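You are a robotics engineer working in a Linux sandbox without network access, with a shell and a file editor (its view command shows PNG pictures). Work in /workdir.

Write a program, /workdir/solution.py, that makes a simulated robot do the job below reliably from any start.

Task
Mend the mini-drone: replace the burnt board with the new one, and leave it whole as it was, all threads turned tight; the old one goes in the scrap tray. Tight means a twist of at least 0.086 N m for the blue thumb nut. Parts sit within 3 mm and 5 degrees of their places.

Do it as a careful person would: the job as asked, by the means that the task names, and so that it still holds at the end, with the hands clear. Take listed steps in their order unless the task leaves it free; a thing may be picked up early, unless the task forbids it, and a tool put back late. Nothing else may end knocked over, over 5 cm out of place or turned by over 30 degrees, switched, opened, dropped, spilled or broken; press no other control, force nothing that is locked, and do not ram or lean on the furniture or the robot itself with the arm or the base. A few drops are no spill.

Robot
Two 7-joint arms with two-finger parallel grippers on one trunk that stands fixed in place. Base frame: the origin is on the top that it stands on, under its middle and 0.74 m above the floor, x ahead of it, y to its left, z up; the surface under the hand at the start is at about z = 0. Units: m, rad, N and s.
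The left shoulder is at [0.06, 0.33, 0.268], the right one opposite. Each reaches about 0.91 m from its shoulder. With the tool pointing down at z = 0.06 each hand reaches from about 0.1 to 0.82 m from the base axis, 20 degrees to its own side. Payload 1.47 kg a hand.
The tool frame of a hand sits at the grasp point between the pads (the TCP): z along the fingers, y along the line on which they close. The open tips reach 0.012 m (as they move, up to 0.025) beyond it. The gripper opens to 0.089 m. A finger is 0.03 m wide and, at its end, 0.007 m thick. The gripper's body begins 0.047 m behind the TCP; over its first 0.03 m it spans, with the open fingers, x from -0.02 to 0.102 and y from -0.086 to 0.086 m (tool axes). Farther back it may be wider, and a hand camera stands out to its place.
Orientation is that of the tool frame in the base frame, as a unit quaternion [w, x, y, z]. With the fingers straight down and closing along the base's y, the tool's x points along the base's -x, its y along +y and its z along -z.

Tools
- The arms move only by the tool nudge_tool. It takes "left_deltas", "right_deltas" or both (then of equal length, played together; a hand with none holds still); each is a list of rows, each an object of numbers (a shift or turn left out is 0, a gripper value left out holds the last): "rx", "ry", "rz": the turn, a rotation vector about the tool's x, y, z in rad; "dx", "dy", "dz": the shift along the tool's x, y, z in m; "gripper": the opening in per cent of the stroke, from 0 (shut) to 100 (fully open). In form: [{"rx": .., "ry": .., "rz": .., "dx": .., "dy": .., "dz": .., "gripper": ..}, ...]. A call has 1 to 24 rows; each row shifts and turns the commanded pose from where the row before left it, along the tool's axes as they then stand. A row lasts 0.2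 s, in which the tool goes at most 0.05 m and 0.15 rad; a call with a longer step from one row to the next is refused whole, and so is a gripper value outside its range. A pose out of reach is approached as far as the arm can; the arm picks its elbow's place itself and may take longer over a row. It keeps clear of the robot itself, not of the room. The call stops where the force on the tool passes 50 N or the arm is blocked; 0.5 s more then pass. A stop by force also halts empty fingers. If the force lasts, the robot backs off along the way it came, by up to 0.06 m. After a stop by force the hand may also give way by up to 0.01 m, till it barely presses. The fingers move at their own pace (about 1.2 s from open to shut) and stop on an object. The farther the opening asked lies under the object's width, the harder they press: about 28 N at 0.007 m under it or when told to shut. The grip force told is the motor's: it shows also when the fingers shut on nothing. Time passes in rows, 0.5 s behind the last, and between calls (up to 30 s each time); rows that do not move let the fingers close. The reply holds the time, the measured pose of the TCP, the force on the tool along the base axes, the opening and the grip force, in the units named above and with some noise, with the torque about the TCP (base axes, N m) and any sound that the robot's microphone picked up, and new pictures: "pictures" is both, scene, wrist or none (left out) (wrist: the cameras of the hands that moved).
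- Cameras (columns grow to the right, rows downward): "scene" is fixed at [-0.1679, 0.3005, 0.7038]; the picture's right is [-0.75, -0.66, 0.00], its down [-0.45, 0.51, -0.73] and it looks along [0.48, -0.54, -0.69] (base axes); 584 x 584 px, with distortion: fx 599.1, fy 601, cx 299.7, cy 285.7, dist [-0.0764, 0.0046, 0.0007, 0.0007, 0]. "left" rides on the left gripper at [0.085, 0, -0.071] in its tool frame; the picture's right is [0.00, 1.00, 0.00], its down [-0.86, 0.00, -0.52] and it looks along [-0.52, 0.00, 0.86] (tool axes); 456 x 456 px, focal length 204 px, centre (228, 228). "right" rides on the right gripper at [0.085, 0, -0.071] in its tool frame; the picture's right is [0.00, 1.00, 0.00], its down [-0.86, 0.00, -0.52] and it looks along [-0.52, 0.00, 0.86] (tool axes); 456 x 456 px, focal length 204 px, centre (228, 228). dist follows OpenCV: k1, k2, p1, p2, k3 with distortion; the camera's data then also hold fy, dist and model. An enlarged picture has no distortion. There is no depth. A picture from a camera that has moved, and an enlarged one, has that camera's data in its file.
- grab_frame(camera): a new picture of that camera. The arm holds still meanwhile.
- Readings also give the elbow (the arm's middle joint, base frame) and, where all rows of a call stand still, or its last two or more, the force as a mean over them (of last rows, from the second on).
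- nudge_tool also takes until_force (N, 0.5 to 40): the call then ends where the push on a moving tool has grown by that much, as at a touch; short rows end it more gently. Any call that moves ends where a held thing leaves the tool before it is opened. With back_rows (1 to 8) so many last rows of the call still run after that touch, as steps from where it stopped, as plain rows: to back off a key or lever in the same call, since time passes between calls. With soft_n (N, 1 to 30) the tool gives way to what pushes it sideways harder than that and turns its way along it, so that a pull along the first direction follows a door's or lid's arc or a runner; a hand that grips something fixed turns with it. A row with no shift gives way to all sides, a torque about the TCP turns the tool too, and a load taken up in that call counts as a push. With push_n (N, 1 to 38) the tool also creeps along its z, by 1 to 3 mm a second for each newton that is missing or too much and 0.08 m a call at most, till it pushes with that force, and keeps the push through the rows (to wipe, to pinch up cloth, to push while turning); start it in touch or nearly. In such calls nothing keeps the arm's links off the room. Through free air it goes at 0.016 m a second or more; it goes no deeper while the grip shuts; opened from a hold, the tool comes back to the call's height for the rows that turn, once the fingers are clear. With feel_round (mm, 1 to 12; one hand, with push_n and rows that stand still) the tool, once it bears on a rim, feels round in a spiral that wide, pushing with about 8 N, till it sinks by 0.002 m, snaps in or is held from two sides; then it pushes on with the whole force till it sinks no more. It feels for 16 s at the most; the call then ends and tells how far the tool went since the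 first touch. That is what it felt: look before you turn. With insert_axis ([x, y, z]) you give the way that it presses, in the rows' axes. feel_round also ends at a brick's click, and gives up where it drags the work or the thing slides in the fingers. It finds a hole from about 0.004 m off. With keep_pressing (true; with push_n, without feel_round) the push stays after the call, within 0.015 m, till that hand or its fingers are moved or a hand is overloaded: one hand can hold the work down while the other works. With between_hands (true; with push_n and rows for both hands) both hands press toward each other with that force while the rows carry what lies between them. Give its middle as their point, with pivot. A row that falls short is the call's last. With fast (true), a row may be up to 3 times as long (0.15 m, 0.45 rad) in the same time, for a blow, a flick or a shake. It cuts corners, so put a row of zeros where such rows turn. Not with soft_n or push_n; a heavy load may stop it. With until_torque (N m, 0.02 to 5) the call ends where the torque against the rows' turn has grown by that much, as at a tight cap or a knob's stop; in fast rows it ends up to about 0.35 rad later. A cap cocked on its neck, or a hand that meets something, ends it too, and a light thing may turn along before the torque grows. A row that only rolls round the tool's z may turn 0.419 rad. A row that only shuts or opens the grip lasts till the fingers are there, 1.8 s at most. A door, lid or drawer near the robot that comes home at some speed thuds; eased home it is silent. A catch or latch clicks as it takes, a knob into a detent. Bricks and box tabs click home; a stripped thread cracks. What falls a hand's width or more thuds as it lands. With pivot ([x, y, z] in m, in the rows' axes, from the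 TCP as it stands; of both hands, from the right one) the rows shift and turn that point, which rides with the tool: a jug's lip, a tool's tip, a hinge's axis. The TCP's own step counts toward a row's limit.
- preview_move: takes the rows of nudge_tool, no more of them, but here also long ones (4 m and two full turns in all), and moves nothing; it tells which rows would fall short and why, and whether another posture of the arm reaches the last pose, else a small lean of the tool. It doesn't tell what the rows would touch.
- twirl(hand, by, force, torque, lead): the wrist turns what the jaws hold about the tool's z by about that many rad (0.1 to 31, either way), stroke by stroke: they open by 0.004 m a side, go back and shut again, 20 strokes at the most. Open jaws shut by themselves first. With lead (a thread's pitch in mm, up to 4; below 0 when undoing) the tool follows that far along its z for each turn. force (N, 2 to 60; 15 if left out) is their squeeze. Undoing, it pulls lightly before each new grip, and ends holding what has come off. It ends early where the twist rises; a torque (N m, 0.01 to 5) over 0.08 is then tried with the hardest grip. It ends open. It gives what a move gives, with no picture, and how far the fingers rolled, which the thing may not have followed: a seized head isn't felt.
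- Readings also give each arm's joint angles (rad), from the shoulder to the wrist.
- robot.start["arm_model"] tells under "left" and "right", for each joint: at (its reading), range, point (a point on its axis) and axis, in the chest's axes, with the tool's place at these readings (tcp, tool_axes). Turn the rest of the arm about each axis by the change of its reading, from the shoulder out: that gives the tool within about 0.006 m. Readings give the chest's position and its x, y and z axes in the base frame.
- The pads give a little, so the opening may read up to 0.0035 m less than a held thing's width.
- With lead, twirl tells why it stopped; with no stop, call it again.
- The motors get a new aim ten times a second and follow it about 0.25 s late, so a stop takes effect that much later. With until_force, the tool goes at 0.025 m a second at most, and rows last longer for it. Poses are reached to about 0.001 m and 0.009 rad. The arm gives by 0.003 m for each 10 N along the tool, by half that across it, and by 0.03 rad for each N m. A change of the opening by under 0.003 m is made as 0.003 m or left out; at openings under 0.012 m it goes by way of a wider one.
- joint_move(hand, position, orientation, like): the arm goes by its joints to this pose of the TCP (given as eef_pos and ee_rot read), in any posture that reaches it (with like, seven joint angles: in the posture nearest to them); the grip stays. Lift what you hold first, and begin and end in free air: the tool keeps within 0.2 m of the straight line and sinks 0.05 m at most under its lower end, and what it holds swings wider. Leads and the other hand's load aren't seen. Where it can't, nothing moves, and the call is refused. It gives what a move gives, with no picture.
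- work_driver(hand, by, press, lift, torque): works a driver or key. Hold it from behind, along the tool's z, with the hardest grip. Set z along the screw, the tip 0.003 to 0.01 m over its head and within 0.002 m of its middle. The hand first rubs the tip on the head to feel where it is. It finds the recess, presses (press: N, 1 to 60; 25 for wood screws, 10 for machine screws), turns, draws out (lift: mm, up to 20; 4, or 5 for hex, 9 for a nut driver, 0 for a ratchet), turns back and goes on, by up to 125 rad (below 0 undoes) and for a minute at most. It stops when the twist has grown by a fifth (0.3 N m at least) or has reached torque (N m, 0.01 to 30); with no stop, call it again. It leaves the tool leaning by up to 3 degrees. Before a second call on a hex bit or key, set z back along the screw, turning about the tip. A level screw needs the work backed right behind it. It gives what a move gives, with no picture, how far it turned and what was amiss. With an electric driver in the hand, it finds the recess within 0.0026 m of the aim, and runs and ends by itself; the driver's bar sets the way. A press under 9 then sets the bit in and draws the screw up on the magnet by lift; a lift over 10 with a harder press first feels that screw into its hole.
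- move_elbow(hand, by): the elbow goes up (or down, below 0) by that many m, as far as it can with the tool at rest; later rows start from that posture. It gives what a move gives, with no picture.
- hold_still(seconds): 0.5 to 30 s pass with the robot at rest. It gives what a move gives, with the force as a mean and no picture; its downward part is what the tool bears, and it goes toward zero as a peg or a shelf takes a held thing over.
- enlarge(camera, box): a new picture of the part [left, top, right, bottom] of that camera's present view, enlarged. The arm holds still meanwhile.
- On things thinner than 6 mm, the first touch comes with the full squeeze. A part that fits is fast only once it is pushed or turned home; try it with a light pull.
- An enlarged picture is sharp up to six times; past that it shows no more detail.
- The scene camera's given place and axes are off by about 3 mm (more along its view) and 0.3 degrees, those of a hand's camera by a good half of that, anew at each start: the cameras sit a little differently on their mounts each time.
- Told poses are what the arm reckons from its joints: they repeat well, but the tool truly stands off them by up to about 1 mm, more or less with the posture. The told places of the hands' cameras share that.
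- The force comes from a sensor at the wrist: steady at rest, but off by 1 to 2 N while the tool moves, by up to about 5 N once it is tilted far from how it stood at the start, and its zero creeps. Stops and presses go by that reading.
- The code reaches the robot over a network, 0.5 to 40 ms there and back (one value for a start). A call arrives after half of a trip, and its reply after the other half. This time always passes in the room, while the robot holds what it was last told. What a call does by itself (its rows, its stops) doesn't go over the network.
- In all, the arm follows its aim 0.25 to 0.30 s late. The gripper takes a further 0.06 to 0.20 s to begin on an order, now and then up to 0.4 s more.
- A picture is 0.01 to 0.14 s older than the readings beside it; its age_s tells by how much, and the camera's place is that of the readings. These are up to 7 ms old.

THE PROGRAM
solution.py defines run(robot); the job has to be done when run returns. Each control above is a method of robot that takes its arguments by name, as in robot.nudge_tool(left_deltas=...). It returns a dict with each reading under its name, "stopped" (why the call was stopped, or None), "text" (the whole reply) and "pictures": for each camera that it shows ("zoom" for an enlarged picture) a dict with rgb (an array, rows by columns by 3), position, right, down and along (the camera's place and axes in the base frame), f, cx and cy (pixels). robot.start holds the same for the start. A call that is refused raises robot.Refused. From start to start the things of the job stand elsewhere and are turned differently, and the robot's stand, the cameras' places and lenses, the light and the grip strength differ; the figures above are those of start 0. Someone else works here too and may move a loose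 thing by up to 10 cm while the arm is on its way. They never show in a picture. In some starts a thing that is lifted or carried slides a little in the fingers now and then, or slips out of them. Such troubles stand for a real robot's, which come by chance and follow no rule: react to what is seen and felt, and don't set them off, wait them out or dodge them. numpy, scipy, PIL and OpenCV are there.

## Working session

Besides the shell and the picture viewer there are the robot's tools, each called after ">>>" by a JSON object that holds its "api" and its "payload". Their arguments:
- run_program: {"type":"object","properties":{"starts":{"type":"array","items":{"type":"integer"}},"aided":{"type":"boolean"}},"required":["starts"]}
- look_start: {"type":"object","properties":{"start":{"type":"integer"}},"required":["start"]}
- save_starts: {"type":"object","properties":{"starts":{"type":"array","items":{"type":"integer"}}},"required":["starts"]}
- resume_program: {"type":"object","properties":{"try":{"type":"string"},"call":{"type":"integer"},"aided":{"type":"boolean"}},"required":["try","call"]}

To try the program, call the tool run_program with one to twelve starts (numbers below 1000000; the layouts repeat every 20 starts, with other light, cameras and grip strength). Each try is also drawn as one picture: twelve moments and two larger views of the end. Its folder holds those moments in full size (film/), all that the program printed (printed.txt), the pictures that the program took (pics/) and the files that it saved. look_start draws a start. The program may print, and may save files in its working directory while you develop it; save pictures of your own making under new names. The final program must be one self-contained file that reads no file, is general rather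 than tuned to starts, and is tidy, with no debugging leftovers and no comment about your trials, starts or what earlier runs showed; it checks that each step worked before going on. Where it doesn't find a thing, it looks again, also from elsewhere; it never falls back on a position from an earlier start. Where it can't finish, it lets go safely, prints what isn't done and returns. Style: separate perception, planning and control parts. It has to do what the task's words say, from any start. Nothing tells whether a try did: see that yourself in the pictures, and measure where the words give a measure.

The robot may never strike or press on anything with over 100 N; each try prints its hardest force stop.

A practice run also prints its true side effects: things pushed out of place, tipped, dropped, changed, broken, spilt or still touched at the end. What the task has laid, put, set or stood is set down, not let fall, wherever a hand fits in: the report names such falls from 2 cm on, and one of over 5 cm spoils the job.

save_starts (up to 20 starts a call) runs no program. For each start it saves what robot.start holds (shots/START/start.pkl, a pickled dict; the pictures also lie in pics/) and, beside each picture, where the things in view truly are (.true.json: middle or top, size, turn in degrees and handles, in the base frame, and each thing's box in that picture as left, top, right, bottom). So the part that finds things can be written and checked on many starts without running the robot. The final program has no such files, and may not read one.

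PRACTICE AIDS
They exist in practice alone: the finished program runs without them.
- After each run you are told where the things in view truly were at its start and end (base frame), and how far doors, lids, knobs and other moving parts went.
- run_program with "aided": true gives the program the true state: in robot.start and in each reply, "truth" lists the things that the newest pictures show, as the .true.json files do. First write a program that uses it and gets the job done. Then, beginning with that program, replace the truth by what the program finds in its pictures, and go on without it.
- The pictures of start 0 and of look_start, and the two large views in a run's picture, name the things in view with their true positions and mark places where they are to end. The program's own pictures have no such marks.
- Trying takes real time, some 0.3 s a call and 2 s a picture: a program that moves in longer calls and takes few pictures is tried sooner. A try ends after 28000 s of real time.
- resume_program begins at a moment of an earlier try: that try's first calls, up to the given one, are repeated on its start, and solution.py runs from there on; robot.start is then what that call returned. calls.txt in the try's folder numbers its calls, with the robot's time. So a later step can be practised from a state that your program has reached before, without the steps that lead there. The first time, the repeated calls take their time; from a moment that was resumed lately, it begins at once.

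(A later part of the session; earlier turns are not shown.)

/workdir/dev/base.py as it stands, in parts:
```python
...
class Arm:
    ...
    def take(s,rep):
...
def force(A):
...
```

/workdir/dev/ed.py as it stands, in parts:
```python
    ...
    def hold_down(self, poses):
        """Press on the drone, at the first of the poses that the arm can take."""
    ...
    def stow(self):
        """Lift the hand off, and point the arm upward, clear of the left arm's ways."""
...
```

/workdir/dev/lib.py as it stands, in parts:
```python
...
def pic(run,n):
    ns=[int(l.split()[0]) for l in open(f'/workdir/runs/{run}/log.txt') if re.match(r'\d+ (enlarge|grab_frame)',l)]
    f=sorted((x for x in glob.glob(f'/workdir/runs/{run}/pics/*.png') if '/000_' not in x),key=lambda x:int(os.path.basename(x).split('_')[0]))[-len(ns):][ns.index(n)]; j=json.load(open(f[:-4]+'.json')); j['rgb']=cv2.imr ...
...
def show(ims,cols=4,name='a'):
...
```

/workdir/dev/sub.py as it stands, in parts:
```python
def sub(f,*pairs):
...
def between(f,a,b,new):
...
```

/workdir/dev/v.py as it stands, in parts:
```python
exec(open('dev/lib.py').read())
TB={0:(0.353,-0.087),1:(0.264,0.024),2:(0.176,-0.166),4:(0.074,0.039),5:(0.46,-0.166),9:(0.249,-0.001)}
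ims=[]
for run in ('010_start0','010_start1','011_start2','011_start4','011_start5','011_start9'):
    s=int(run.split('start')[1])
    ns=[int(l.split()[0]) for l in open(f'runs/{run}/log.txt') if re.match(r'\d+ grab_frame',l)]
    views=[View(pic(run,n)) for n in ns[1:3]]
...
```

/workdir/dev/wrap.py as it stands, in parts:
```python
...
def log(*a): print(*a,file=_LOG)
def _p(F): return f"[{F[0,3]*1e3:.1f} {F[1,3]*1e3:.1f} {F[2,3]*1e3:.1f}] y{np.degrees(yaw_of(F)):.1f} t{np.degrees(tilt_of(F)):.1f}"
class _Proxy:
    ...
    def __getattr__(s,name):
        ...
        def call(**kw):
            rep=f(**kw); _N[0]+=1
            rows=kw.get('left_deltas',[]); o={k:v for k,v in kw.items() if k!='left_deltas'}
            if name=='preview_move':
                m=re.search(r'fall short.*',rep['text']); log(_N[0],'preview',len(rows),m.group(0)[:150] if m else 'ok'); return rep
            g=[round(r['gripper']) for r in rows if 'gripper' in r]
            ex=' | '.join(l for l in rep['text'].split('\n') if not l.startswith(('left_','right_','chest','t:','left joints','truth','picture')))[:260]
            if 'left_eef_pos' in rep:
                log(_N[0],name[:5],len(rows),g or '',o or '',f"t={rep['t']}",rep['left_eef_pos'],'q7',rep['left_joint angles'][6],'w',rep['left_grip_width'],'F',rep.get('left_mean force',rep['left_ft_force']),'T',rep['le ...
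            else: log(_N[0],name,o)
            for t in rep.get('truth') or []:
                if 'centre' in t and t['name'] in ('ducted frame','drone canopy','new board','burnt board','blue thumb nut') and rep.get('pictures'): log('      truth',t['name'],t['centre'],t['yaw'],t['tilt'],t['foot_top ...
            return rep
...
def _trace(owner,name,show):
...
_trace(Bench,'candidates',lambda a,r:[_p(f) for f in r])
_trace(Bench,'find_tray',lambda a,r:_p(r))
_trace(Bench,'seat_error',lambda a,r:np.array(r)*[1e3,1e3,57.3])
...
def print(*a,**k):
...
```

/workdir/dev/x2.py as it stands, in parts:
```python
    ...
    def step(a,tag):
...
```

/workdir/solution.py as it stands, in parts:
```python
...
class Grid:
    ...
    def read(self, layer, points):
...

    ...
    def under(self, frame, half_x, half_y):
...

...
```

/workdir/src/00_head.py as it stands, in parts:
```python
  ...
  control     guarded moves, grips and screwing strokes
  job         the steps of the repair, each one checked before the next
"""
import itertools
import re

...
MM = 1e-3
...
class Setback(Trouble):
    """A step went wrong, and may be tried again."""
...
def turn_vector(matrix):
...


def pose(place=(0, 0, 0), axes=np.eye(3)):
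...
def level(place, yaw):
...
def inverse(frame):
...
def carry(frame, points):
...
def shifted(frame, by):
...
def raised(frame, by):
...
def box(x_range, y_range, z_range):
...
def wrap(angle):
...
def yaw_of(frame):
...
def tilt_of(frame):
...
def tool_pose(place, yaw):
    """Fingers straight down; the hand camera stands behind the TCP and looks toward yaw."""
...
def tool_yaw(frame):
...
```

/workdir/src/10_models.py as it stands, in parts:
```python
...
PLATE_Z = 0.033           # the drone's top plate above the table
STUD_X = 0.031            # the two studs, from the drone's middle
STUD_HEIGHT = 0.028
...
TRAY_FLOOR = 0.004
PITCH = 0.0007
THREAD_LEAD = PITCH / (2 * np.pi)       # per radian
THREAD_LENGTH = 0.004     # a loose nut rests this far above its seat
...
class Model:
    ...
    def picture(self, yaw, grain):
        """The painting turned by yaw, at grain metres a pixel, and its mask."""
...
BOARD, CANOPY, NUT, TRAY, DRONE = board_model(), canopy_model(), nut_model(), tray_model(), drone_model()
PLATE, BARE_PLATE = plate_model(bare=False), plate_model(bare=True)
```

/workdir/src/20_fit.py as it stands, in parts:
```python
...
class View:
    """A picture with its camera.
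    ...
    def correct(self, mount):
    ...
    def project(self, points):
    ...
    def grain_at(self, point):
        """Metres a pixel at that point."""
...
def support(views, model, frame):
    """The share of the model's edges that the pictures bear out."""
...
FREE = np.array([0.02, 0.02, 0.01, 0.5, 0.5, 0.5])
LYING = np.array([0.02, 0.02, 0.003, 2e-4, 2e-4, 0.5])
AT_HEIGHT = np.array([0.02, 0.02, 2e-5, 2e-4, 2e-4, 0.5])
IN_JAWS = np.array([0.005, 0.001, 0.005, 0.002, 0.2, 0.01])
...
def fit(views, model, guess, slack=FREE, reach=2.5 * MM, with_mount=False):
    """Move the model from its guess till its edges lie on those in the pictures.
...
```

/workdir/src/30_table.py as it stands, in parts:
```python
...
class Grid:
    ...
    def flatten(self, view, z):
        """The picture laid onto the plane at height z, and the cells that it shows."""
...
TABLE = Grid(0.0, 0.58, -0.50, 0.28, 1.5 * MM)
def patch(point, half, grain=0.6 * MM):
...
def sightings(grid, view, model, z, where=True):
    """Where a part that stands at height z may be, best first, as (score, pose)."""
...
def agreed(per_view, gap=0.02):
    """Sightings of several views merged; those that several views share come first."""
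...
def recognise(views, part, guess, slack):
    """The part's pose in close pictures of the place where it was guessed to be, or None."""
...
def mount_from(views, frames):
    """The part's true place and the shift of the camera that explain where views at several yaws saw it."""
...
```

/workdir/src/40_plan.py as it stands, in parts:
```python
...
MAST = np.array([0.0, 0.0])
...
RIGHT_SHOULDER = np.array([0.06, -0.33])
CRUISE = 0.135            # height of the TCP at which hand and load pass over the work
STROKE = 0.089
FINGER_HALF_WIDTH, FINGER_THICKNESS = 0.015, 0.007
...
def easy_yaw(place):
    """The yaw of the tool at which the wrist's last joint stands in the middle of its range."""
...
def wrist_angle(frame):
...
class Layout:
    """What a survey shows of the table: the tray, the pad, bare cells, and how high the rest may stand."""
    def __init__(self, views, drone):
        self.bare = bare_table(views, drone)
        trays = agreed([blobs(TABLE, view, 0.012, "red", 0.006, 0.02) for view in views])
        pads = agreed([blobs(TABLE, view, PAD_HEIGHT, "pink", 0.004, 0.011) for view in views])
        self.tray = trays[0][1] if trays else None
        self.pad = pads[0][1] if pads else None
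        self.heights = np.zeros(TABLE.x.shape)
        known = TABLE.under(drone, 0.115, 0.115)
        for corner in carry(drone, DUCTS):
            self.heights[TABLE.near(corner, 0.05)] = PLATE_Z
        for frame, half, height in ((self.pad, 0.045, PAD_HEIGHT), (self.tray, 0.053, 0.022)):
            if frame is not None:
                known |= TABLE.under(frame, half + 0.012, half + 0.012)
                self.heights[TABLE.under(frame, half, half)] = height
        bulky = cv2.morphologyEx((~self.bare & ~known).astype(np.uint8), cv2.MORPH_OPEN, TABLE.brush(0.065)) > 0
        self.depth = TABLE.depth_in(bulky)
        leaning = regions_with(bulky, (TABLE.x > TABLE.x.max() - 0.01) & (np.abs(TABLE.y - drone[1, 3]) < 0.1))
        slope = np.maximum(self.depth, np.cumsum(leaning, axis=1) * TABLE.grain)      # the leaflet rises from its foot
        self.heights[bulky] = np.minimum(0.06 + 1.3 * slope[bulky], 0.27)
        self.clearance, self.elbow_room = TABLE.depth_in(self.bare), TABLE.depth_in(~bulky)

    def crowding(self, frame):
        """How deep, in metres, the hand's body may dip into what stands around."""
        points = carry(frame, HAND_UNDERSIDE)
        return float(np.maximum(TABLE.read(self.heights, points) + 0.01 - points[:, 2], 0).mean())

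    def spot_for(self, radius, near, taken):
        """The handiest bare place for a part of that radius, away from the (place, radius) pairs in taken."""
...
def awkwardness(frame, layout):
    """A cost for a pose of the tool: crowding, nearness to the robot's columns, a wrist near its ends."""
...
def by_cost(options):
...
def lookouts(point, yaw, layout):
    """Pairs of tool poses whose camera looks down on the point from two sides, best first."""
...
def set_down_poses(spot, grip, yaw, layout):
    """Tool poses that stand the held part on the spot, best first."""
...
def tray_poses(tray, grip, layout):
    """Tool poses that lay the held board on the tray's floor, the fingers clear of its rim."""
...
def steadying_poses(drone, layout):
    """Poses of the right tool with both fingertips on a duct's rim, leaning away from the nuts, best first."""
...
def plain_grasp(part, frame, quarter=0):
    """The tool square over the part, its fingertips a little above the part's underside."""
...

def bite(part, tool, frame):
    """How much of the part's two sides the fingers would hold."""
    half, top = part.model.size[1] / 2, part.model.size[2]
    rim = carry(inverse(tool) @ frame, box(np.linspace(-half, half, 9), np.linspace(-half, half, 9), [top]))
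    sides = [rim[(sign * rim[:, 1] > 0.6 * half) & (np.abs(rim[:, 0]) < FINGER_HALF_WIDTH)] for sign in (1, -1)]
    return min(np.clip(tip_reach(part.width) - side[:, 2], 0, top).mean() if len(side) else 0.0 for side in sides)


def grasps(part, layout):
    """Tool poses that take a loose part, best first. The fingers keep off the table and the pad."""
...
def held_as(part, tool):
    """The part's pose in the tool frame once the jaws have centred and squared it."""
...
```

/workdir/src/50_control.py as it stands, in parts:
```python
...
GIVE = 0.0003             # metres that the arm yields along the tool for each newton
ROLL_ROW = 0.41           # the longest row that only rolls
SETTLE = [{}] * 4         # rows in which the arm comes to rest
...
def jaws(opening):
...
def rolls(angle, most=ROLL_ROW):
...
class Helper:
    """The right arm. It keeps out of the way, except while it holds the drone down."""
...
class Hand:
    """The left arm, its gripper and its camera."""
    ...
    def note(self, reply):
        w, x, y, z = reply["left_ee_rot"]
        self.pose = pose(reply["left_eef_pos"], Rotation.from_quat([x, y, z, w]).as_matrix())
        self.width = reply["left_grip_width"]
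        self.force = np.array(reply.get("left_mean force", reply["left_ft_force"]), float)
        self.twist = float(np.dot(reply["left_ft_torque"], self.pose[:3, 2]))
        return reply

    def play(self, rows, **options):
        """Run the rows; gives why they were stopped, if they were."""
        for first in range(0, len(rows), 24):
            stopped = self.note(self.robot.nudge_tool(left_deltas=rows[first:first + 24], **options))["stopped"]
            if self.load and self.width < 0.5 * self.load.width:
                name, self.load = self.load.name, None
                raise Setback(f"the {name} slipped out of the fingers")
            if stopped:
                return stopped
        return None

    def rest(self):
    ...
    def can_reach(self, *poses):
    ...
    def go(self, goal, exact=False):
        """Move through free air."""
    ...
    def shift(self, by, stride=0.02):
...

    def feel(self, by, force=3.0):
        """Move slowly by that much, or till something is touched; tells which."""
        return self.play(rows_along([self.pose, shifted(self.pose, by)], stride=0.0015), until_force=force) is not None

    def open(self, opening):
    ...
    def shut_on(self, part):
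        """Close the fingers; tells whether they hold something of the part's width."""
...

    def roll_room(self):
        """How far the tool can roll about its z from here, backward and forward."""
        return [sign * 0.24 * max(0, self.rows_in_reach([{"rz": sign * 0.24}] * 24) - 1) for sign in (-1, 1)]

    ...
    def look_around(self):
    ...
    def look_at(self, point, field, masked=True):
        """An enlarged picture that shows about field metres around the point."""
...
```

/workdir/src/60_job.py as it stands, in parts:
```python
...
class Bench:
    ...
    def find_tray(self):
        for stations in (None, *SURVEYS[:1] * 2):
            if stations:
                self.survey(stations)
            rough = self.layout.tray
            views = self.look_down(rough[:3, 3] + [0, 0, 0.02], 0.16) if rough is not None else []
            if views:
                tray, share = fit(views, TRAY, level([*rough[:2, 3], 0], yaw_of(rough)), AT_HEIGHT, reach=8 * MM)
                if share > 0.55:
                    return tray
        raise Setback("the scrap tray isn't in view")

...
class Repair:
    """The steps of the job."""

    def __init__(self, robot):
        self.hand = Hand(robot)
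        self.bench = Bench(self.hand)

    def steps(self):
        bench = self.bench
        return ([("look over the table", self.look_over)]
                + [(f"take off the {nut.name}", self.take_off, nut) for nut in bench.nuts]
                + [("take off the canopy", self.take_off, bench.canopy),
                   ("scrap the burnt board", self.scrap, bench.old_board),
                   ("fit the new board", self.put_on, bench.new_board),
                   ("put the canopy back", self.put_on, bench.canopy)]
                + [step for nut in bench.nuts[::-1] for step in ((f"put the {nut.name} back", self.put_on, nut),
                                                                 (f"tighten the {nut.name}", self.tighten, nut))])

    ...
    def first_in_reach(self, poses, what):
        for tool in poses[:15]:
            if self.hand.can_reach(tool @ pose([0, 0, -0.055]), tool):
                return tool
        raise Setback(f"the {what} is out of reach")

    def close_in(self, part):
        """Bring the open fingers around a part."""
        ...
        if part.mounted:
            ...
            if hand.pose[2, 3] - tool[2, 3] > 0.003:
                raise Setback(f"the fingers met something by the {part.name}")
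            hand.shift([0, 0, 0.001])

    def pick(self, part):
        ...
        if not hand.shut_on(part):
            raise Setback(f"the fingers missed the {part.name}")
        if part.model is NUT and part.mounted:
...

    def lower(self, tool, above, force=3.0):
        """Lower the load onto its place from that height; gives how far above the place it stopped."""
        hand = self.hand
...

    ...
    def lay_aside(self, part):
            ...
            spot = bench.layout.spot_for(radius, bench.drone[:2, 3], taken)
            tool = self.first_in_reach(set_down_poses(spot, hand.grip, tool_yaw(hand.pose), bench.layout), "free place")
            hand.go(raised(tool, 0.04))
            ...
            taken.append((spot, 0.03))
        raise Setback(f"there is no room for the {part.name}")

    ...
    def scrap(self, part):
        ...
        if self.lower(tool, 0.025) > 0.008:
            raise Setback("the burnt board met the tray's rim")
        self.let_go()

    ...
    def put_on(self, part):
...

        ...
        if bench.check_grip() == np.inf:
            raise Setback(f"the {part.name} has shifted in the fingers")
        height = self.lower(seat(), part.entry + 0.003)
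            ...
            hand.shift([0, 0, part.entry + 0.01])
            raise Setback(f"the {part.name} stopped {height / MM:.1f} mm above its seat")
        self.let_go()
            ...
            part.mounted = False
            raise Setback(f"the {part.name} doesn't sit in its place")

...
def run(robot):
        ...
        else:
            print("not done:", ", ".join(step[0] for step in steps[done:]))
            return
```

```bash
cd /workdir && cp src/60_job.py dev/60_job_old.txt && cat > src/60_bench.py <<'EOF'


# ======================================================================================
# Keeping track of the parts
# ======================================================================================

HALF_TURN = level([0, 0, 0], np.pi)
SURVEYS = ((([0.30, -0.05, 0.33], 0.5 * np.pi), ([0.33, -0.08, 0.33], np.pi)),
           (([0.20, 0.05, 0.24], 0.75 * np.pi), ([0.40, 0.05, 0.30], 0.5 * np.pi), ([0.34, -0.25, 0.28], 1.25 * np.pi)))
MOUNTED, HELD, ASIDE, ASTRAY, SCRAPPED = range(5)


class Part:
    """A part of the drone: how it is held, where it belongs and where it was last seen."""

    def __init__(self, name, model, tip_height=0.0, gap=0.0, entry=0.0, seat=(0, 0, 0), burnt=None, state=MOUNTED):
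        self.name, self.model, self.burnt, self.state = name, model, burnt, state
        self.width = model.size[1]
        self.opening = self.width + gap
        self.tip_height = tip_height        # of the fingertips over its underside
        self.entry = entry                  # height over its seat at which it meets its pins or studs
        self.seat = level(seat, 0)          # in the frame of the drone's plate
        self.quarters = {NUT: np.arange(8) / 2, CANOPY: (0, 2)}.get(model, range(4))
        self.pose = None
        self.rise = 0.0                     # how far a nut stands up its thread
        self.tight = False

    @property
    def mounted(self):
        return self.state == MOUNTED


class Bench:
    """Keeps track of the things on the table, by looking at them with the hand camera."""

    def __init__(self, hand):
        self.hand = hand
        self.drone, self.layout = None, None
        self.nuts = [Part(f"{name} nut", NUT, 0.0024, 0.010, 0.008, seat=(x, 0, 0.02))
                     for name, x in (("first", STUD_X), ("second", -STUD_X))]
        self.canopy = Part("canopy", CANOPY, 0.006, 0.013, STUD_HEIGHT)
        self.old_board = Part("burnt board", BOARD, 0.0018, 0.012, burnt=True)
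        self.new_board = Part("new board", BOARD, 0.0018, 0.012, 0.014, burnt=False, state=ASIDE)
        self.plate = Part("drone", BARE_PLATE)
        self.parts = [self.canopy, self.old_board, self.new_board, self.plate, *self.nuts]

    def loose_parts(self):
        return [part for part in self.parts if part.state in (ASIDE, SCRAPPED) and part.pose is not None]

    def survey(self, stations=SURVEYS[0]):
        """Wide pictures from above: they renew the layout and the drone's rough place."""
        views = []
        self.hand.open(STROKE)
        for place, yaw in stations:
            self.hand.go(tool_pose(place, yaw))
            views.append(self.hand.look_around())
        where = ~TABLE.near(MAST, 0.12) & ~TABLE.near(RIGHT_SHOULDER, 0.13)
        if self.drone is not None:
            where &= TABLE.near(self.drone[:2, 3], 0.15)
        found = agreed([sightings(TABLE, view, DRONE, 0.0, where) for view in views])
        if not found:
            raise Setback("the drone isn't in view")
        place, yaw = found[0][1][:3, 3], yaw_of(found[0][1])
        before = np.pi if self.drone is None else yaw_of(self.drone)
        self.put_drone(level(place, before + wrap(4 * (yaw - before)) / 4))      # the ducts look alike each quarter turn
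        if stations is SURVEYS[0] or self.layout is None:
            self.layout = Layout(views, self.drone)
        return views

    def put_drone(self, frame):
        """Note the drone's place. Its frame keeps pointing the way it did."""
        yaw = yaw_of(frame)
        if np.cos(yaw - (np.pi if self.drone is None else yaw_of(self.drone))) < 0:
            yaw += np.pi
        self.drone = level([*frame[:2, 3], PLATE_Z], yaw)
        for part in self.parts:
            if part.mounted:
                part.pose = raised(self.drone @ part.seat, part.rise)

    def guesses(self, part):
        """Places to look for a part: where it was last seen, then, with the hand free, what surveys show."""
        if part.pose is not None:
            yield part.pose
        for stations in () if self.hand.load else SURVEYS:
            views = self.survey(stations)
            if part.mounted:
                yield part.pose
            else:
                yield from self.candidates(views, part)

    def candidates(self, views, part):
        where = (self.layout.depth < 0.02) & ~TABLE.near(MAST, 0.05)
        for other in self.loose_parts() + [nut for nut in self.nuts if nut.mounted]:
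            if other.model is part.model and other is not part:
                where &= ~TABLE.near(other.pose[:2, 3], 0.015)
        found = agreed([sightings(TABLE, view, part.model, 0.002, where) for view in views])
        return [frame for _, frame in found[:3]]

    def look_down(self, point, field, yaw=None):
        """Close pictures from above: from two places, or with a load in the hand from one."""
        pairs = lookouts(point, tool_yaw(self.hand.pose) if yaw is None else yaw, self.layout)
        for pair in pairs[:12]:
            stops = pair[:1] if self.hand.load else pair
            if self.hand.can_reach(*stops):
                views = []
                for stop in stops:
                    self.hand.go(stop)
                    views.append(self.hand.look_at(point, field))
                return views
        return []

    def find(self, part, yaw=None):
        """Measure a part's pose, searching for it if it has gone. Gives the pictures."""
        for guess in self.guesses(part):
            field = 0.13 if part.mounted else part.model.size[0] + 0.05
            views = self.look_down(carry(guess, [0, 0, part.model.size[2] / 2]), field, yaw)
            frame = recognise(views, part, guess, LYING if part.mounted or part.model is NUT else FREE) if views else None
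            if frame is not None:
                part.pose = frame if part.mounted else self.layout.settled(frame)
                return views
        raise Setback(f"the {part.name} isn't in view")

    def find_drone(self, yaw=None):
        """Measure the drone's pose by the uppermost part on its plate. Gives the pictures."""
        top = next(part for part in self.parts if part.mounted)
        views = self.find(top, yaw)
        frame = top.pose
        if self.hand.mount.any():
            frame = fit(views, top.model, level([*frame[:2, 3], PLATE_Z], yaw_of(frame)), AT_HEIGHT)[0]
        if top.model is BOARD:
            plate, share = fit(views, PLATE, frame, AT_HEIGHT)
            frame = plate if share > 0.5 else frame
        if top is not self.canopy and top is not self.new_board:
            top.seat = self.new_board.seat = np.eye(4) if np.cos(yaw_of(frame) - yaw_of(self.drone)) > 0 else HALF_TURN
        self.put_drone(frame)
        return views

    def find_tray(self):
        """Measure the tray's pose. Gives it, and the pictures."""
        rough = self.layout.tray
        views = self.look_down(rough[:3, 3] + [0, 0, 0.02], 0.16) if rough is not None else []
        if views:
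            tray, share = fit(views, TRAY, level([*rough[:2, 3], 0], yaw_of(rough)), AT_HEIGHT, reach=8 * MM)
            if share > 0.35:
                return tray, views
        raise Setback("the scrap tray isn't in view")

    def in_tray(self, part):
        """Whether the part is seen to lie inside the tray."""
        tray, views = self.find_tray()
        frame = recognise(views, part, part.pose, FREE)
        return frame is not None and np.abs(inverse(tray) @ frame)[:2, 3].max() < 0.04

    def calibrate(self):
        """Correct the hand camera's mount from pictures of the canopy all round."""
        hand, canopy = self.hand, self.canopy
        views = self.find_drone()
        middle = carry(canopy.pose, [0, 0, 0.02])
        for swing in (0.5, 0, -0.5):
            stop = tool_pose(middle + [0, 0, 0.075], easy_yaw(middle) + swing * np.pi)
            hand.go(stop)
            views.append(hand.look_at(middle, 0.11))
        frames = [recognise([view], canopy, canopy.pose, LYING) for view in views]
        if any(frame is None for frame in frames):
            raise Setback("the canopy isn't in every picture")
        place, mount = mount_from(views, frames)
        views[0].correct(mount)
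        frame, _ = fit(views, CANOPY, level([*place, PLATE_Z], yaw_of(frames[0])), AT_HEIGHT, with_mount=True)
        if min(support([view], CANOPY, frame) for view in views) < 0.6:
            raise Setback("the pictures of the canopy don't agree")
        hand.mount = views[0].mount
        self.put_drone(frame)

    def confirm(self, part):
        """One more picture of a part, from just above it; gives how it has to be moved to fit that picture."""
        view = self.hand.look_at(carry(part.pose, [0, 0, 0.006]), part.model.size[0] + 0.03)
        frame, share = fit([view], part.model, part.pose, AT_HEIGHT * [1, 1, 1, 1, 1, 1e-3 if part.model is NUT else 1])
        if share < 0.5:
            raise Setback(f"the {part.name} isn't where it was")
        change, part.pose = frame @ inverse(part.pose), frame
        return change

    def check_grip(self):
        """See whether the load has slid in the fingers since the last look; gives by how much."""
        hand, model = self.hand, self.hand.load.model
        guess = hand.pose @ (hand.grip if hand.grip_seen is None else hand.grip_seen)
        view = hand.look_at(carry(guess, [0, 0, 0.006]), model.size[0] + 0.03, masked=False)
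        frame, share = fit([view], model, guess, AT_HEIGHT if model is NUT else IN_JAWS, reach=4 * MM)
        if share < 0.45:
            return np.inf
        corners = box(*[(-0.5, 0.5)] * 2, [0.5]) * model.size * (0.1 if model is NUT else 1)
        slid = np.abs(view.project(carry(frame, corners)) - view.project(carry(guess, corners))).mean(0).max()
        slid *= view.grain_at(frame[:3, 3]) * (hand.grip_seen is not None)
        if slid > 0.25 * MM:
            hand.grip = inverse(hand.pose) @ frame @ inverse(hand.grip_seen) @ hand.grip
        if slid > 0.25 * MM or hand.grip_seen is None:
            hand.grip_seen = inverse(hand.pose) @ frame
        return slid

    def seat_error(self, part):
        """How a part that was put on stands against its place: sideways, in height and in angle."""
        seat = self.drone @ part.seat
        views = self.look_down(carry(seat, [0, 0, part.model.size[2] / 2]), 0.11 if part is self.canopy else 0.09)
        frame = recognise(views, part, part.pose, LYING if part.model is NUT else FREE) if views else None
        if frame is None:
            return np.inf, np.inf, np.inf
        part.pose = frame
        if part is not self.canopy:
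            base, share = fit(views, CANOPY if part.model is NUT else PLATE, self.drone, LYING)
            seat = base @ part.seat if share > 0.4 else seat
        error = inverse(seat) @ frame
        return np.hypot(*error[:2, 3]), error[2, 3], 0.0 if part.model is NUT else np.linalg.norm(turn_vector(error))
EOF
cat > src/70_job.py <<'EOF'


# ======================================================================================
# The job
# ======================================================================================

TIGHT = 0.11              # N m; the twist that a nut has to bear, with a margin over what is asked
ATTEMPTS = 8              # at each step


class Repair:
    """The steps of the job."""

    def __init__(self, robot):
        self.helper = Helper(robot)
        self.hand = Hand(robot)
        self.bench = Bench(self.hand)
        self.inspected = False

    def steps_left(self):
        """The steps that are still to do, in their order, as (name, action, parts)."""
        bench, steps = self.bench, []
        if not self.hand.mount.any():
            steps.append(("look over the table", self.look_over, ()))
        if bench.old_board.state != SCRAPPED:
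            steps += [(f"take off the {part.name}", self.take_off, (part,))
                      for part in (*bench.nuts, bench.canopy) if part.state != ASIDE]
            steps.append(("scrap the burnt board", self.scrap, (bench.old_board,)))
        steps += [(f"put on the {part.name}", self.put_on, (part,)) for part in (bench.new_board, bench.canopy, *bench.nuts)
                  if not (part.mounted and bench.new_board.mounted)]
        steps += [(f"tighten the {nut.name}", self.tighten, (nut,)) for nut in bench.nuts if not nut.tight]
        return steps + [("inspect the drone", self.inspect, ())] * (not self.inspected)

    def look_over(self):
        self.helper.stow()
        self.bench.survey()
        self.bench.calibrate()

    # ---- taking and laying down

    def first_in_reach(self, poses, what):
        for tool in poses[:15]:
            if self.hand.can_reach(tool @ pose([0, 0, -0.055]), tool):
                return tool
        raise Setback(f"the {what} is out of reach")

    def close_in(self, part, poses):
        """Bring the open fingers around a part, at the first of the poses that the arm can take."""
        hand = self.hand
        tool = self.first_in_reach(poses, part.name)
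        hand.open(part.opening)
        hand.go(tool @ pose([0, 0, -0.055]))
        tool = self.bench.confirm(part) @ tool
        hand.go(tool @ pose([0, 0, -0.004 - part.model.size[2] + part.tip_height]), exact=True)
        if hand.feel(tool[:3, 3] - hand.pose[:3, 3]):
            if hand.pose[2, 3] - tool[2, 3] > 0.003:
                raise Setback(f"the fingers met something by the {part.name}")
            hand.shift([0, 0, 0.001])

    def pick(self, part):
        hand, bench = self.hand, self.bench
        if part.mounted:
            bench.find_drone()
            self.close_in(part, mounted_grasps(part, bench.layout))
        else:
            bench.find(part)
            self.close_in(part, grasps(part, bench.layout))
        if part.model is NUT and part.mounted:
            self.unscrew(part)
        grip = held_as(part, hand.pose)
        if not hand.shut_on(part):
            raise Setback(f"the fingers missed the {part.name}")
        lift = np.array([0, 0, part.entry + 0.005]) if part.mounted else -0.04 * hand.pose[:3, 2]
        hand.take(part, grip)
        bench.check_grip()
        hand.shift(lift, stride=0.008)

    def lower(self, tool, above, force=3.0):
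        """Lower the load onto its place from that height; gives how far above the place it stopped."""
        hand = self.hand
        hand.go(raised(tool, above), exact=True)
        hand.feel([0, 0, -above - 0.005], force)
        return hand.pose[2, 3] - tool[2, 3]

    def let_go(self, state):
        hand, part = self.hand, self.hand.load
        part.pose, part.state = hand.pose @ hand.grip, state
        hand.open(part.opening)
        hand.shift(-0.04 * hand.pose[:3, 2])

    def lay_aside(self, part):
        hand, bench = self.hand, self.bench
        radius = max(np.linalg.norm(part.model.size[:2]) / 2,
                     np.hypot(FINGER_HALF_WIDTH, part.opening / 2 + FINGER_THICKNESS)) + 0.003
        taken = [(other.pose[:2, 3], np.linalg.norm(other.model.size[:2]) / 2 + 0.01) for other in bench.loose_parts()]
        taken.append((bench.drone[:2, 3], 0.125))
        for _ in range(4):
            spot = bench.layout.spot_for(radius, bench.drone[:2, 3], taken)
            tool = self.first_in_reach(set_down_poses(spot, hand.grip, tool_yaw(hand.pose), bench.layout), "free place")
            hand.go(raised(tool, 0.045))
            bench.check_grip()
            tool = level(spot, yaw_of(tool @ hand.grip)) @ inverse(hand.grip)
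            if not hand.feel([0, 0, -0.03], force=6, stride=0.005) and self.lower(tool, 0.012) < 0.005:
                self.let_go(ASIDE)
                part.pose = level([*part.pose[:2, 3], 0], yaw_of(part.pose))
                return
            taken.append((spot, 0.03))
        raise Setback(f"there is no room for the {part.name}")

    def take_off(self, part):
        if not self.hand.load:
            self.pick(part)
        self.lay_aside(part)

    def scrap(self, part):
        hand, bench = self.hand, self.bench
        if not hand.load:
            self.pick(part)
        tray, _ = bench.find_tray()
        bench.check_grip()
        tool = self.first_in_reach(tray_poses(tray, hand.grip, bench.layout), "scrap tray")
        if self.lower(tool, 0.025) > 0.008:
            raise Setback("the burnt board met the tray's rim")
        self.let_go(ASTRAY)
        if not bench.in_tray(part):
            raise Setback("the burnt board isn't seen in the tray")
        part.state = SCRAPPED

    # ---- putting together

    def put_on(self, part):
        hand, bench = self.hand, self.bench
        if not hand.load:
            self.pick(part)
        if bench.check_grip() == np.inf or hand.grip[2, 2] > -0.99 or abs(hand.grip[1, 1]) < 0.99:
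            self.lay_aside(part)
            self.pick(part)

        def seat():
            frame = bench.drone @ part.seat
            if part.model is NUT:
                frame = level(frame[:3, 3], easy_yaw(frame[:3, 3]) - tool_yaw(inverse(hand.grip)))
            return frame @ inverse(hand.grip)

        bench.find_drone(tool_yaw(seat()))
        hand.go(raised(seat(), part.entry + 0.012))
        if bench.check_grip() == np.inf:
            raise Setback(f"the {part.name} has shifted in the fingers")
        height = self.lower(seat(), part.entry + 0.003)
        if not -0.004 < height < (0.0073 if part.model is NUT else 0.002):
            hand.shift([0, 0, part.entry + 0.012], stride=0.008)
            raise Setback(f"the {part.name} stopped {height / MM:.1f} mm above its seat")
        part.rise = THREAD_LENGTH * (part.model is NUT)
        self.let_go(MOUNTED)
        self.check_seat(part)

    def check_seat(self, part):
        aside, above, askew = self.bench.seat_error(part)
        if aside > 0.002 or above > part.rise + 0.002 or askew > np.radians(4):
            part.state = ASTRAY
            raise Setback(f"the {part.name} doesn't sit in its place")

    # ---- threads

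    def stroke(self, nut, angle, pace=ROLL_ROW, **options):
        """Grip the nut, bear on it and turn it, following its thread; tells whether the turn was stopped."""
        hand = self.hand
        if not hand.shut_on(nut):
            raise Setback(f"the fingers missed the {nut.name}")
        start = hand.wrist
        stopped = hand.play([{"dz": BEARING}] + rolls(angle, pace), **options)
        before, nut.rise = nut.rise, float(np.clip(nut.rise + (hand.wrist - start) * THREAD_LEAD, 0, THREAD_LENGTH))
        if not stopped:
            hand.play([{"dz": before - nut.rise - BEARING}])
        return stopped is not None

    def unscrew(self, nut):
        """Turn the nut off its thread, till it can be lifted without the drone."""
        hand = self.hand
        back, forth = hand.roll_room()
        span = min(forth - back, 5.6)
        hand.play(rolls(forth))
        for stroke in range(int(80 / span)):
            hand.rest()
            unladen, was_off = hand.force[2], nut.rise == THREAD_LENGTH
            self.stroke(nut, -span)
            if was_off and hand.weigh() - unladen > -1.0:
                nut.pose = level([*hand.pose[:2, 3], (self.bench.drone @ nut.seat)[2, 3] + nut.rise], 0)
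                return
            hand.play([jaws(nut.opening)] + rolls(span))
        raise Setback(f"the {nut.name} doesn't come off")

    def screw_down(self, nut):
        """Run the nut down its thread till it meets the canopy."""
        hand = self.hand
        back, forth = hand.roll_room()
        span = min(forth - back, 4.8)
        hand.play(rolls(back))
        start = hand.wrist
        for _ in range(int(60 / span)):
            near = nut.rise < 0.0012
            seated = self.stroke(nut, span, 0.22 if near else ROLL_ROW, until_torque=0.09) and near
            hand.play([jaws(nut.opening)] + rolls(hand.wrist - start))
            if seated:
                return
        raise Setback(f"the {nut.name} doesn't take its thread")

    def tighten(self, nut):
        hand, bench = self.hand, self.bench
        if self.helper.tool is None:
            bench.find_drone()
            self.stand_aside()
            self.helper.hold_down(steadying_poses(bench.drone, bench.layout)[:12])
        self.close_in(nut, screwing_grasps(nut))
        self.screw_down(nut)
        for _ in range(3):
            hand.twirl(TIGHT + 0.04)
            nut.tight = hand.shut_on(nut) and hand.bears(TIGHT)
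            hand.open(nut.opening)
            if nut.tight:
                nut.rise = 0.0
                hand.shift([0, 0, 0.055])
                return
        raise Setback(f"the {nut.name} doesn't get tight")

    def stand_aside(self):
        """Make room for the right hand."""
        place = self.bench.drone[:3, 3] + [0, 0.17, 0.15]
        self.hand.go(tool_pose(place, easy_yaw(place) + wrist_angle(self.hand.pose)))

    def release_drone(self):
        if self.helper.tool is not None:
            self.stand_aside()
            self.helper.stow()

    def inspect(self):
        """See that canopy and nuts sit in their places."""
        self.release_drone()
        self.bench.find_drone()
        for nut in self.bench.nuts:
            aside, above, _ = self.bench.seat_error(nut)
            if aside > 0.002 or above > 0.002:
                nut.tight = False
                raise Setback(f"the {nut.name} doesn't sit on the canopy")
        self.inspected = True

    # ---- after a setback, and at the end

    def back_off(self):
        hand = self.hand
        if not hand.load:
            hand.open(hand.width + 0.008 * hand.gripping)
        hand.shift([0, 0, max(0.0, CRUISE - hand.pose[2, 3])], stride=0.012)
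        self.release_drone()

    def start_afresh(self):
        """Free the hand and look over the table again."""
        if self.hand.load:
            self.lay_aside(self.hand.load)
        self.bench.survey()

    def finish(self):
        """Set down what is still held, and leave the work."""
        hand = self.hand
        try:
            self.back_off()
            if hand.load:
                self.lay_aside(hand.load)
        except Trouble:
            if hand.load:
                hand.feel([0, 0, -hand.pose[2, 3]], stride=0.004)
                self.let_go(ASTRAY)
        hand.shift([0, 0, max(0.0, 0.2 - hand.pose[2, 3])])


def run(robot):
    repair = Repair(robot)
    setbacks = collections.Counter()
    while repair.steps_left():
        name, action, parts = repair.steps_left()[0]
        try:
            if setbacks[name]:
                repair.back_off()
            if setbacks[name] and setbacks[name] % 2 == 0:
                repair.start_afresh()
            action(*parts)
            print("done:", name)
        except (Trouble, robot.Refused) as trouble:
            print(f"{name}: {trouble}")
            setbacks[name] += 1
            if setbacks[name] >= ATTEMPTS:
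                print("not done:", ", ".join(step[0] for step in repair.steps_left()))
                break
    repair.finish()
EOF
rm src/60_job.py; cat dev/ed.py dev/sub.py build.sh
```

```text
exec(open('dev/sub.py').read())
sub('src/00_head.py','The left hand does the work; the right arm is only moved out of its way.',
    'The left hand does the work; the right one holds the drone down while the nuts are screwed on.')
sub('src/10_models.py','DUCT_RADIUS = 0.045\n','DUCT_RADIUS, DUCT_HEIGHT = 0.045, 0.030\n',
 'THREAD_LEAD = 0.0007 / (2 * np.pi)      # per radian\n',
 'PITCH = 0.0007\nTHREAD_LEAD = PITCH / (2 * np.pi)       # per radian\nTHREAD_LENGTH = 0.004     # a loose nut rests this far above its seat\n')
sub('src/30_table.py',
'''    if name == "red":''','''    if name == "green":
        return (green > 1.35 * red) & (green > 1.15 * blue) & (green > 20)
    if name == "red":''',
'''15 if coarse else 10), 4 if coarse else 2)
''','''15 if coarse else 10), 4 if coarse else 2)
        if coarse:
            found += blobs(grid, view, z + 0.005, "green", 0.00025, 0.0025, gaps=0.015)
''',
'''def bare_table(views):
    """The cells that show plain table in every view that has them."""''','''def regions_with(mask, seeds):
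    """The connected regions of the mask that hold any of the seed cells."""
    labels = cv2.connectedComponents(mask.astype(np.uint8))[1]
    return mask & np.isin(labels, labels[seeds & mask])


def bare_table(views, drone):
    """The cells that show plain table in every view that has them; blank paper farther off is left out."""''',
'''    return seen & ((taken == 0) | specks[labels])
''','''    plain = (seen & ((taken == 0) | specks[labels])).astype(np.uint8)
    plain[[0, -1]] = plain[:, [0, -1]] = 0
    return regions_with(cv2.morphologyEx(plain, cv2.MORPH_OPEN, TABLE.brush(0.02)) > 0, TABLE.x < drone[0, 3] + 0.1)
''',
'''        if best[1] > 0.78:
            break''','''        if not 0.12 < best[1] < 0.72:
            break''')
sub('src/40_plan.py','bare_table(views)','bare_table(views, drone)',
'TABLE.near(corner, 0.05)] = PLATE_Z + 0.003','TABLE.near(corner, 0.05)] = PLATE_Z',
'''        self.heights[bulky] = np.minimum(0.06 + 1.3 * self.depth[bulky], 0.27)
''','''        leaning = regions_with(bulky, (TABLE.x > TABLE.x.max() - 0.01) & (np.abs(TABLE.y - drone[1, 3]) < 0.1))
        slope = np.maximum(self.depth, np.cumsum(leaning, axis=1) * TABLE.grain)      # the leaflet rises from its foot
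        self.heights[bulky] = np.minimum(0.06 + 1.3 * slope[bulky], 0.27)
''',
'''        worth = (np.minimum(room, radius + 0.03) + 0.3 * np.minimum(self.elbow_room, 0.1)
                 - 0.1 * np.hypot(TABLE.x - near[0], TABLE.y - near[1]))
        usable = (room > radius + 0.005) & (TABLE.x > 0.1) & (TABLE.y > -0.4) & TABLE.near(LEFT_SHOULDER, 0.74)
''','''        worth = (np.minimum(room, radius + 0.02) + 0.3 * np.minimum(self.elbow_room, 0.08)
                 - 0.2 * np.hypot(TABLE.x - near[0], TABLE.y - near[1]))
        usable = (room > radius) & (TABLE.x > 0.1) & (TABLE.y > -0.4) & TABLE.near(LEFT_SHOULDER, 0.74)
''',
'''        touch = duct + chord * heading(toward)
''','''        touch = np.array([*duct[:2], DUCT_HEIGHT]) + chord * heading(toward)
''',
'''        ground = np.minimum(TABLE.read(layout.heights, points), frame[2, 3] + 0.04)
''','''        ground = TABLE.read(layout.heights, points) * (TABLE.read(layout.depth, points) == 0)
''')
between('src/50_control.py','def stow_right_arm','class Hand:','''class Helper:
    """The right arm. It keeps out of the way, except while it holds the drone down."""

    RESTS = ((pose([0.298, -0.33, 0.87], turn([0, 1.8, 0]) @ turn([0, 0, np.pi])), [0, -0.7, 0, 1.3, 0, 1.2, 0]),
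             (tool_pose([0.36, -0.36, 0.58], -0.5), [0, -0.2, 0, 1.2, 0, 2.2, -2.7]))
    AT_WORK = [0.1, -0.3, 0, 2.5, 0.5, 1.3, 0.7]
    HOVER = 0.12

    def __init__(self, robot):
        self.robot = robot
        self.tool = None                    # its pose on the drone, while it is at work there
        self.height = 0.0
        self.stowed = False

    def swing(self, frame, joints):
        """Move by the joints; tells whether the arm could."""
        try:
            self.robot.joint_move(hand="right", position=frame[:3, 3].tolist(), orientation=quaternion(frame), like=joints)
        except self.robot.Refused:
            return False
        return True

    def sink(self, by, stride, first=(), **options):
        """Go straight down, or up; gives why the move was stopped, if it was."""
        count = int(abs(by) / stride) + 1
        row = dict(zip(("dx", "dy", "dz"), (-self.tool[2, :3] * by / count).tolist()))
        reply = self.robot.nudge_tool(right_deltas=[*first, *[row] * count], **options)
        self.height = reply["right_eef_pos"][2] - self.tool[2, 3]
        return reply["stopped"]

    def hold_down(self, poses):
        """Press on the drone, at the first of the poses that the arm can take."""
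        self.stowed = False
        self.tool = next((tool for tool in poses if self.swing(raised(tool, self.HOVER), self.AT_WORK)), None)
        if self.tool is None:
            raise Setback("the right hand can't reach the drone")
        self.sink(self.HOVER - 0.025, 0.02, first=[jaws(STEADYING_GAP)], until_force=8)
        if not self.sink(self.height + 0.006, 0.0015, until_force=3) or abs(self.height) > 0.005:
            raise Setback("the right hand didn't meet the drone's rim")
        reply = self.robot.nudge_tool(right_deltas=[{}] * 6, push_n=10, keep_pressing=True,
                                      insert_axis=(-self.tool[2, :3]).tolist())
        if reply["right_eef_pos"][2] < self.tool[2, 3] - 0.006:
            raise Setback("the right hand slid off the drone's rim")

    def stow(self):
        """Lift the hand off, and point the arm upward, clear of the left arm's ways."""
        if self.tool is not None:
            self.sink(self.height - self.HOVER, 0.02)
            self.tool = None
        self.stowed = self.stowed or any(self.swing(frame, joints) for frame, joints in self.RESTS)
        if not self.stowed:
            raise Trouble("the right arm can't be moved out of the way")


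''')
def sub(f,*pairs):
    f='/workdir/'+f; s=open(f).read()
    for a,b in zip(pairs[::2],pairs[1::2]):
        assert s.count(a)==1,(f,a,s.count(a)); s=s.replace(a,b)
    open(f,'w').write(s)
def between(f,a,b,new):
    f='/workdir/'+f; s=open(f).read(); i=s.index(a); j=s.index(b,i) if b else len(s)
    open(f,'w').write(s[:i]+new+s[j:])
#!/bin/sh
# ./build.sh [dev/extra.py ...] : src/*.py (+ extras) -> solution.py
cd /workdir && cat src/*.py "$@" > solution.py && python -m py_compile solution.py && wc -l solution.py
```

```bash
cd /workdir && cat > dev/ed.py <<'EOF'
exec(open('dev/sub.py').read())
sub('src/00_head.py','import itertools\n','import collections\nimport itertools\n',
'''  job         the steps''','''  tracking    looking for the parts, and noting where they are
  job         the steps''')
s=open('src/60_bench.py').read()
i=s.index('MOUNTED, HELD'); j=s.index('class Bench')
part=s[i:j].rstrip()+'\n'
open('src/60_bench.py','w').write(s[:i]+'\n\n'+s[j:])
open('src/10_models.py','a').write('\n'+part)
sub('src/60_bench.py','# Keeping track of the parts','# Tracking')
sub('src/40_plan.py',
'''                self.heights[TABLE.under(frame, half, half)] = height
''','''                self.heights[TABLE.under(frame, half, half)] = height
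        if self.tray is not None:
            self.heights[TABLE.under(self.tray, 0.044, 0.044)] = TRAY_FLOOR
''',
'''    def crowding(self, frame):''','''    def settled(self, frame):
        """The pose of a part that lies flat, set onto the table, the pad or the tray's floor if it is about that high."""
        grounds = np.r_[0.0, self.heights[TABLE.near(frame[:2, 3], 0.01) & (self.heights < 0.01)]]
        drop = min(frame[2, 3] - grounds, key=abs)
        return raised(frame, -drop) if tilt_of(frame) < 0.01 and abs(drop) < 0.004 else frame

    def crowding(self, frame):''',
'''def bite(part''','''def mounted_grasps(part, layout):
    """Tool poses that take a part off the drone, best first."""
    tools = [plain_grasp(part, part.pose, quarter) for quarter in (part.quarters if part.model is NUT else (0, 2))]
    return by_cost([(awkwardness(tool, layout), tool) for tool in tools])


def screwing_grasps(nut):
    """Tool poses around a nut with the wrist wound back, which also turns the camera away from the right hand."""
    place = nut.pose[:3, 3]
    return [plain_grasp(nut, level(place, easy_yaw(place) + wrist)) for wrist in np.radians([150, 120, 90, 60, -150])]


def bite(part''')
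sub('src/50_control.py',
'''        self.width = reply["left_grip_width"]
''','''        self.width = reply["left_grip_width"]
        self.wrist = reply["left_joint angles"][6]      # falls as the tool rolls forward, the way that tightens
''',
'''        self.twist = float(np.dot(reply["left_ft_torque"], self.pose[:3, 2]))
''','',
'''            if self.load and self.width < 0.5 * self.load.width:
                name, self.load = self.load.name, None
                raise Setback(f"the {name} slipped out of the fingers")
''','''            if self.load and (self.width < self.load.width - 0.005 or "left the tool" in (stopped or "")):
                part, self.load = self.load, None
                part.state, part.pose = ASTRAY, level([*self.pose[:2, 3], 0], 0)
                raise Setback(f"the {part.name} slipped out of the fingers")
''',
'''    def feel(self, by, force=3.0):''','''    def feel(self, by, force=3.0, stride=0.0015):''',
'''shifted(self.pose, by)], stride=0.0015), until_force''','''shifted(self.pose, by)], stride), until_force''',
'''    def roll_room(self):''','''    def take(self, part, grip):
        part.state, self.load, self.grip, self.grip_seen = HELD, part, grip, None

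    def pull(self):
        """Lift what is gripped a little and set it back; gives the upward force on the tool while it was up."""
        self.play([{"dz": -0.002}] * 2 + SETTLE)
        self.rest()
        force = self.force[2]
        self.play([{"dz": 0.002}] * 2)
        return force

    def twirl(self, torque):
        self.note(self.robot.twirl(hand="left", by=1.5, force=60, torque=torque, lead=PITCH / MM))

    def meets(self, torque):
        """Roll forward slowly; tells whether what is gripped resists with that twist."""
        return "torque" in (self.play(rolls(0.7, 0.03), until_torque=torque) or "")

    def roll_room(self):''')
between('src/70_job.py','    def stroke(self','    def stand_aside','''    def stroke(self, nut, angle, bearing, pace=ROLL_ROW, **options):
        """Grip the nut, bear on it and turn it, following its thread; tells whether the turn was stopped."""
        hand = self.hand
        if not hand.shut_on(nut):
            raise Setback(f"the fingers missed the {nut.name}")
        wrist, height, before = hand.wrist, hand.pose[2, 3], nut.rise
        stopped = hand.play([{"dz": bearing * GIVE}] + rolls(angle, pace), **options)
        nut.rise = float(np.clip(before + (hand.wrist - wrist) * THREAD_LEAD, 0, THREAD_LENGTH))
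        hand.play([{"dz": before - nut.rise - (height - hand.pose[2, 3] if stopped else bearing * GIVE)}])
        return stopped is not None

    def unscrew(self, nut):
        """Turn the nut off its thread, till it can be lifted without the drone. Bearing on it keeps the drone still."""
        hand = self.hand
        back, forth = hand.roll_room()
        span = max(1.0, min(forth - back, 5.6))
        hand.play(rolls(forth))
        for _ in range(int(80 / span)):
            may_be_off = nut.rise == THREAD_LENGTH
            if may_be_off:
                hand.rest()
            unladen = hand.force[2]
            self.stroke(nut, -span, bearing=10)
            if may_be_off and hand.pull() > unladen - 1.0:
                nut.pose = level([*hand.pose[:2, 3], (self.bench.drone @ nut.seat)[2, 3] + nut.rise], 0)
                return
            hand.play([jaws(nut.opening)] + rolls(span))
        raise Setback(f"the {nut.name} doesn't come off")

    def screw_down(self, nut):
        """Run the nut down its thread till it meets the canopy, and turn it tight there."""
        hand = self.hand
        back, forth = hand.roll_room()
        span = max(1.0, min(forth - back, 5.0))
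        hand.play(rolls(back))
        start = hand.wrist
        for _ in range(int(70 / span)):
            near = nut.rise < 0.0012
            if self.stroke(nut, span, bearing=5, pace=0.22 if near else ROLL_ROW, until_torque=0.09) and near:
                hand.play([jaws(nut.opening)] + rolls(hand.wrist - start))
                hand.twirl(TIGHT + 0.04)
                nut.tight = hand.shut_on(nut) and hand.meets(TIGHT)
            hand.play([jaws(nut.opening)] + rolls(hand.wrist - start))
            if nut.tight:
                nut.rise = 0.0
                return
        raise Setback(f"the {nut.name} doesn't get tight")

    def tighten(self, nut):
        bench = self.bench
        if self.helper.tool is None:
            views = bench.find_drone()
            if nut.rise == THREAD_LENGTH and recognise(views, nut, nut.pose, LYING) is None:
                nut.state = ASTRAY
                raise Setback(f"the {nut.name} isn't on its stud")
            self.stand_aside()
            self.helper.hold_down(steadying_poses(bench.drone, bench.layout)[:12])
        self.close_in(nut, screwing_grasps(nut))
        self.screw_down(nut)
        self.hand.shift([0, 0, 0.055])

''')
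sub('src/70_job.py','hand.open(hand.width + 0.008 * hand.gripping)','hand.open(hand.width + 0.008)',
'''        except Trouble:
            if hand.load:''','''        except (Trouble, hand.robot.Refused):
            if hand.load:''')
sub('dev/wrap.py',"_trace(Bench,'find_tray',lambda a,r:_p(r))","_trace(Bench,'find_tray',lambda a,r:_p(r[0]))\n_trace(Hand,'pull',lambda a,r:r)\n_trace(Hand,'meets',lambda a,r:r)\n_trace(Repair,'stroke',lambda a,r:(r,round(a[1].rise*1e3,2)))",
"o={k:v for k,v in kw.items() if k!='left_deltas'}","o={k:v for k,v in kw.items() if k not in('left_deltas','right_deltas','orientation','like')}",
"rep['left_ft_torque'],ex)","rep['left_ft_torque'],ex,*((rep['right_eef_pos'],rep['right_ft_force']) if abs(rep['right_eef_pos'][2])<0.5 else ()))")
EOF
python dev/ed.py && ./build.sh dev/wrap.py && python -m pyflakes solution.py 2>/dev/null | head
```

```text
1613 solution.py
```

```bash
cd /workdir && cat > dev/v2.py <<'EOF'
exec(open('dev/lib.py').read())
TB={0:(0.353,-0.087),1:(0.264,0.024),2:(0.176,-0.166),4:(0.074,0.039),5:(0.46,-0.166),9:(0.249,-0.001)}
ims=[]
for run in ('010_start0','011_start4','011_start5','011_start9'):
    s=int(run.split('start')[1])
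    ns=[int(l.split()[0]) for l in open(f'runs/{run}/log.txt') if re.match(r'\d+ grab_frame',l)]
    views=[View(pic(run,n)) for n in ns[1:3]]
    for v in views:
        g=patch(TB[s],0.045,1.5e-3); rgb,sh=g.flatten(v,0.005); rgb=cv2.GaussianBlur(rgb,(0,0),0.7)
        r,gr,b=np.moveaxis(rgb+3,-1,0); k=gr/np.sqrt(r*b); 
        allrgb,ash=TABLE.flatten(v,0.005); R,G,B=np.moveaxis(cv2.GaussianBlur(allrgb,(0,0),0.7)+3,-1,0); K=G/np.sqrt(R*B)
        print(s,np.percentile(k,[50,95,99]).round(2),np.percentile(K[ash],[50,95,99]).round(2))
        ims+=[rgb*1.5,np.dstack([(k-1)*600]*3)]
show([cv2.resize(i,(180,180),interpolation=cv2.INTER_NEAREST) for i in ims],4)
EOF
python dev/v2.py
```

```text
0 [1.   1.07 1.14] [0.99 1.06 1.5 ]
0 [1.   1.06 1.15] [0.99 1.05 1.45]
4 [1.   1.04 1.11] [1.   1.07 1.54]
4 [1.   1.03 1.08] [1.   1.06 1.58]
5 [1.02 1.16 1.41] [1.02 1.1  1.74]
5 [1.02 1.14 1.36] [1.02 1.07 1.68]
9 [0.99 1.11 1.24] [1.   1.11 1.71]
9 [0.99 1.08 1.18] [1.   1.07 1.62]
```

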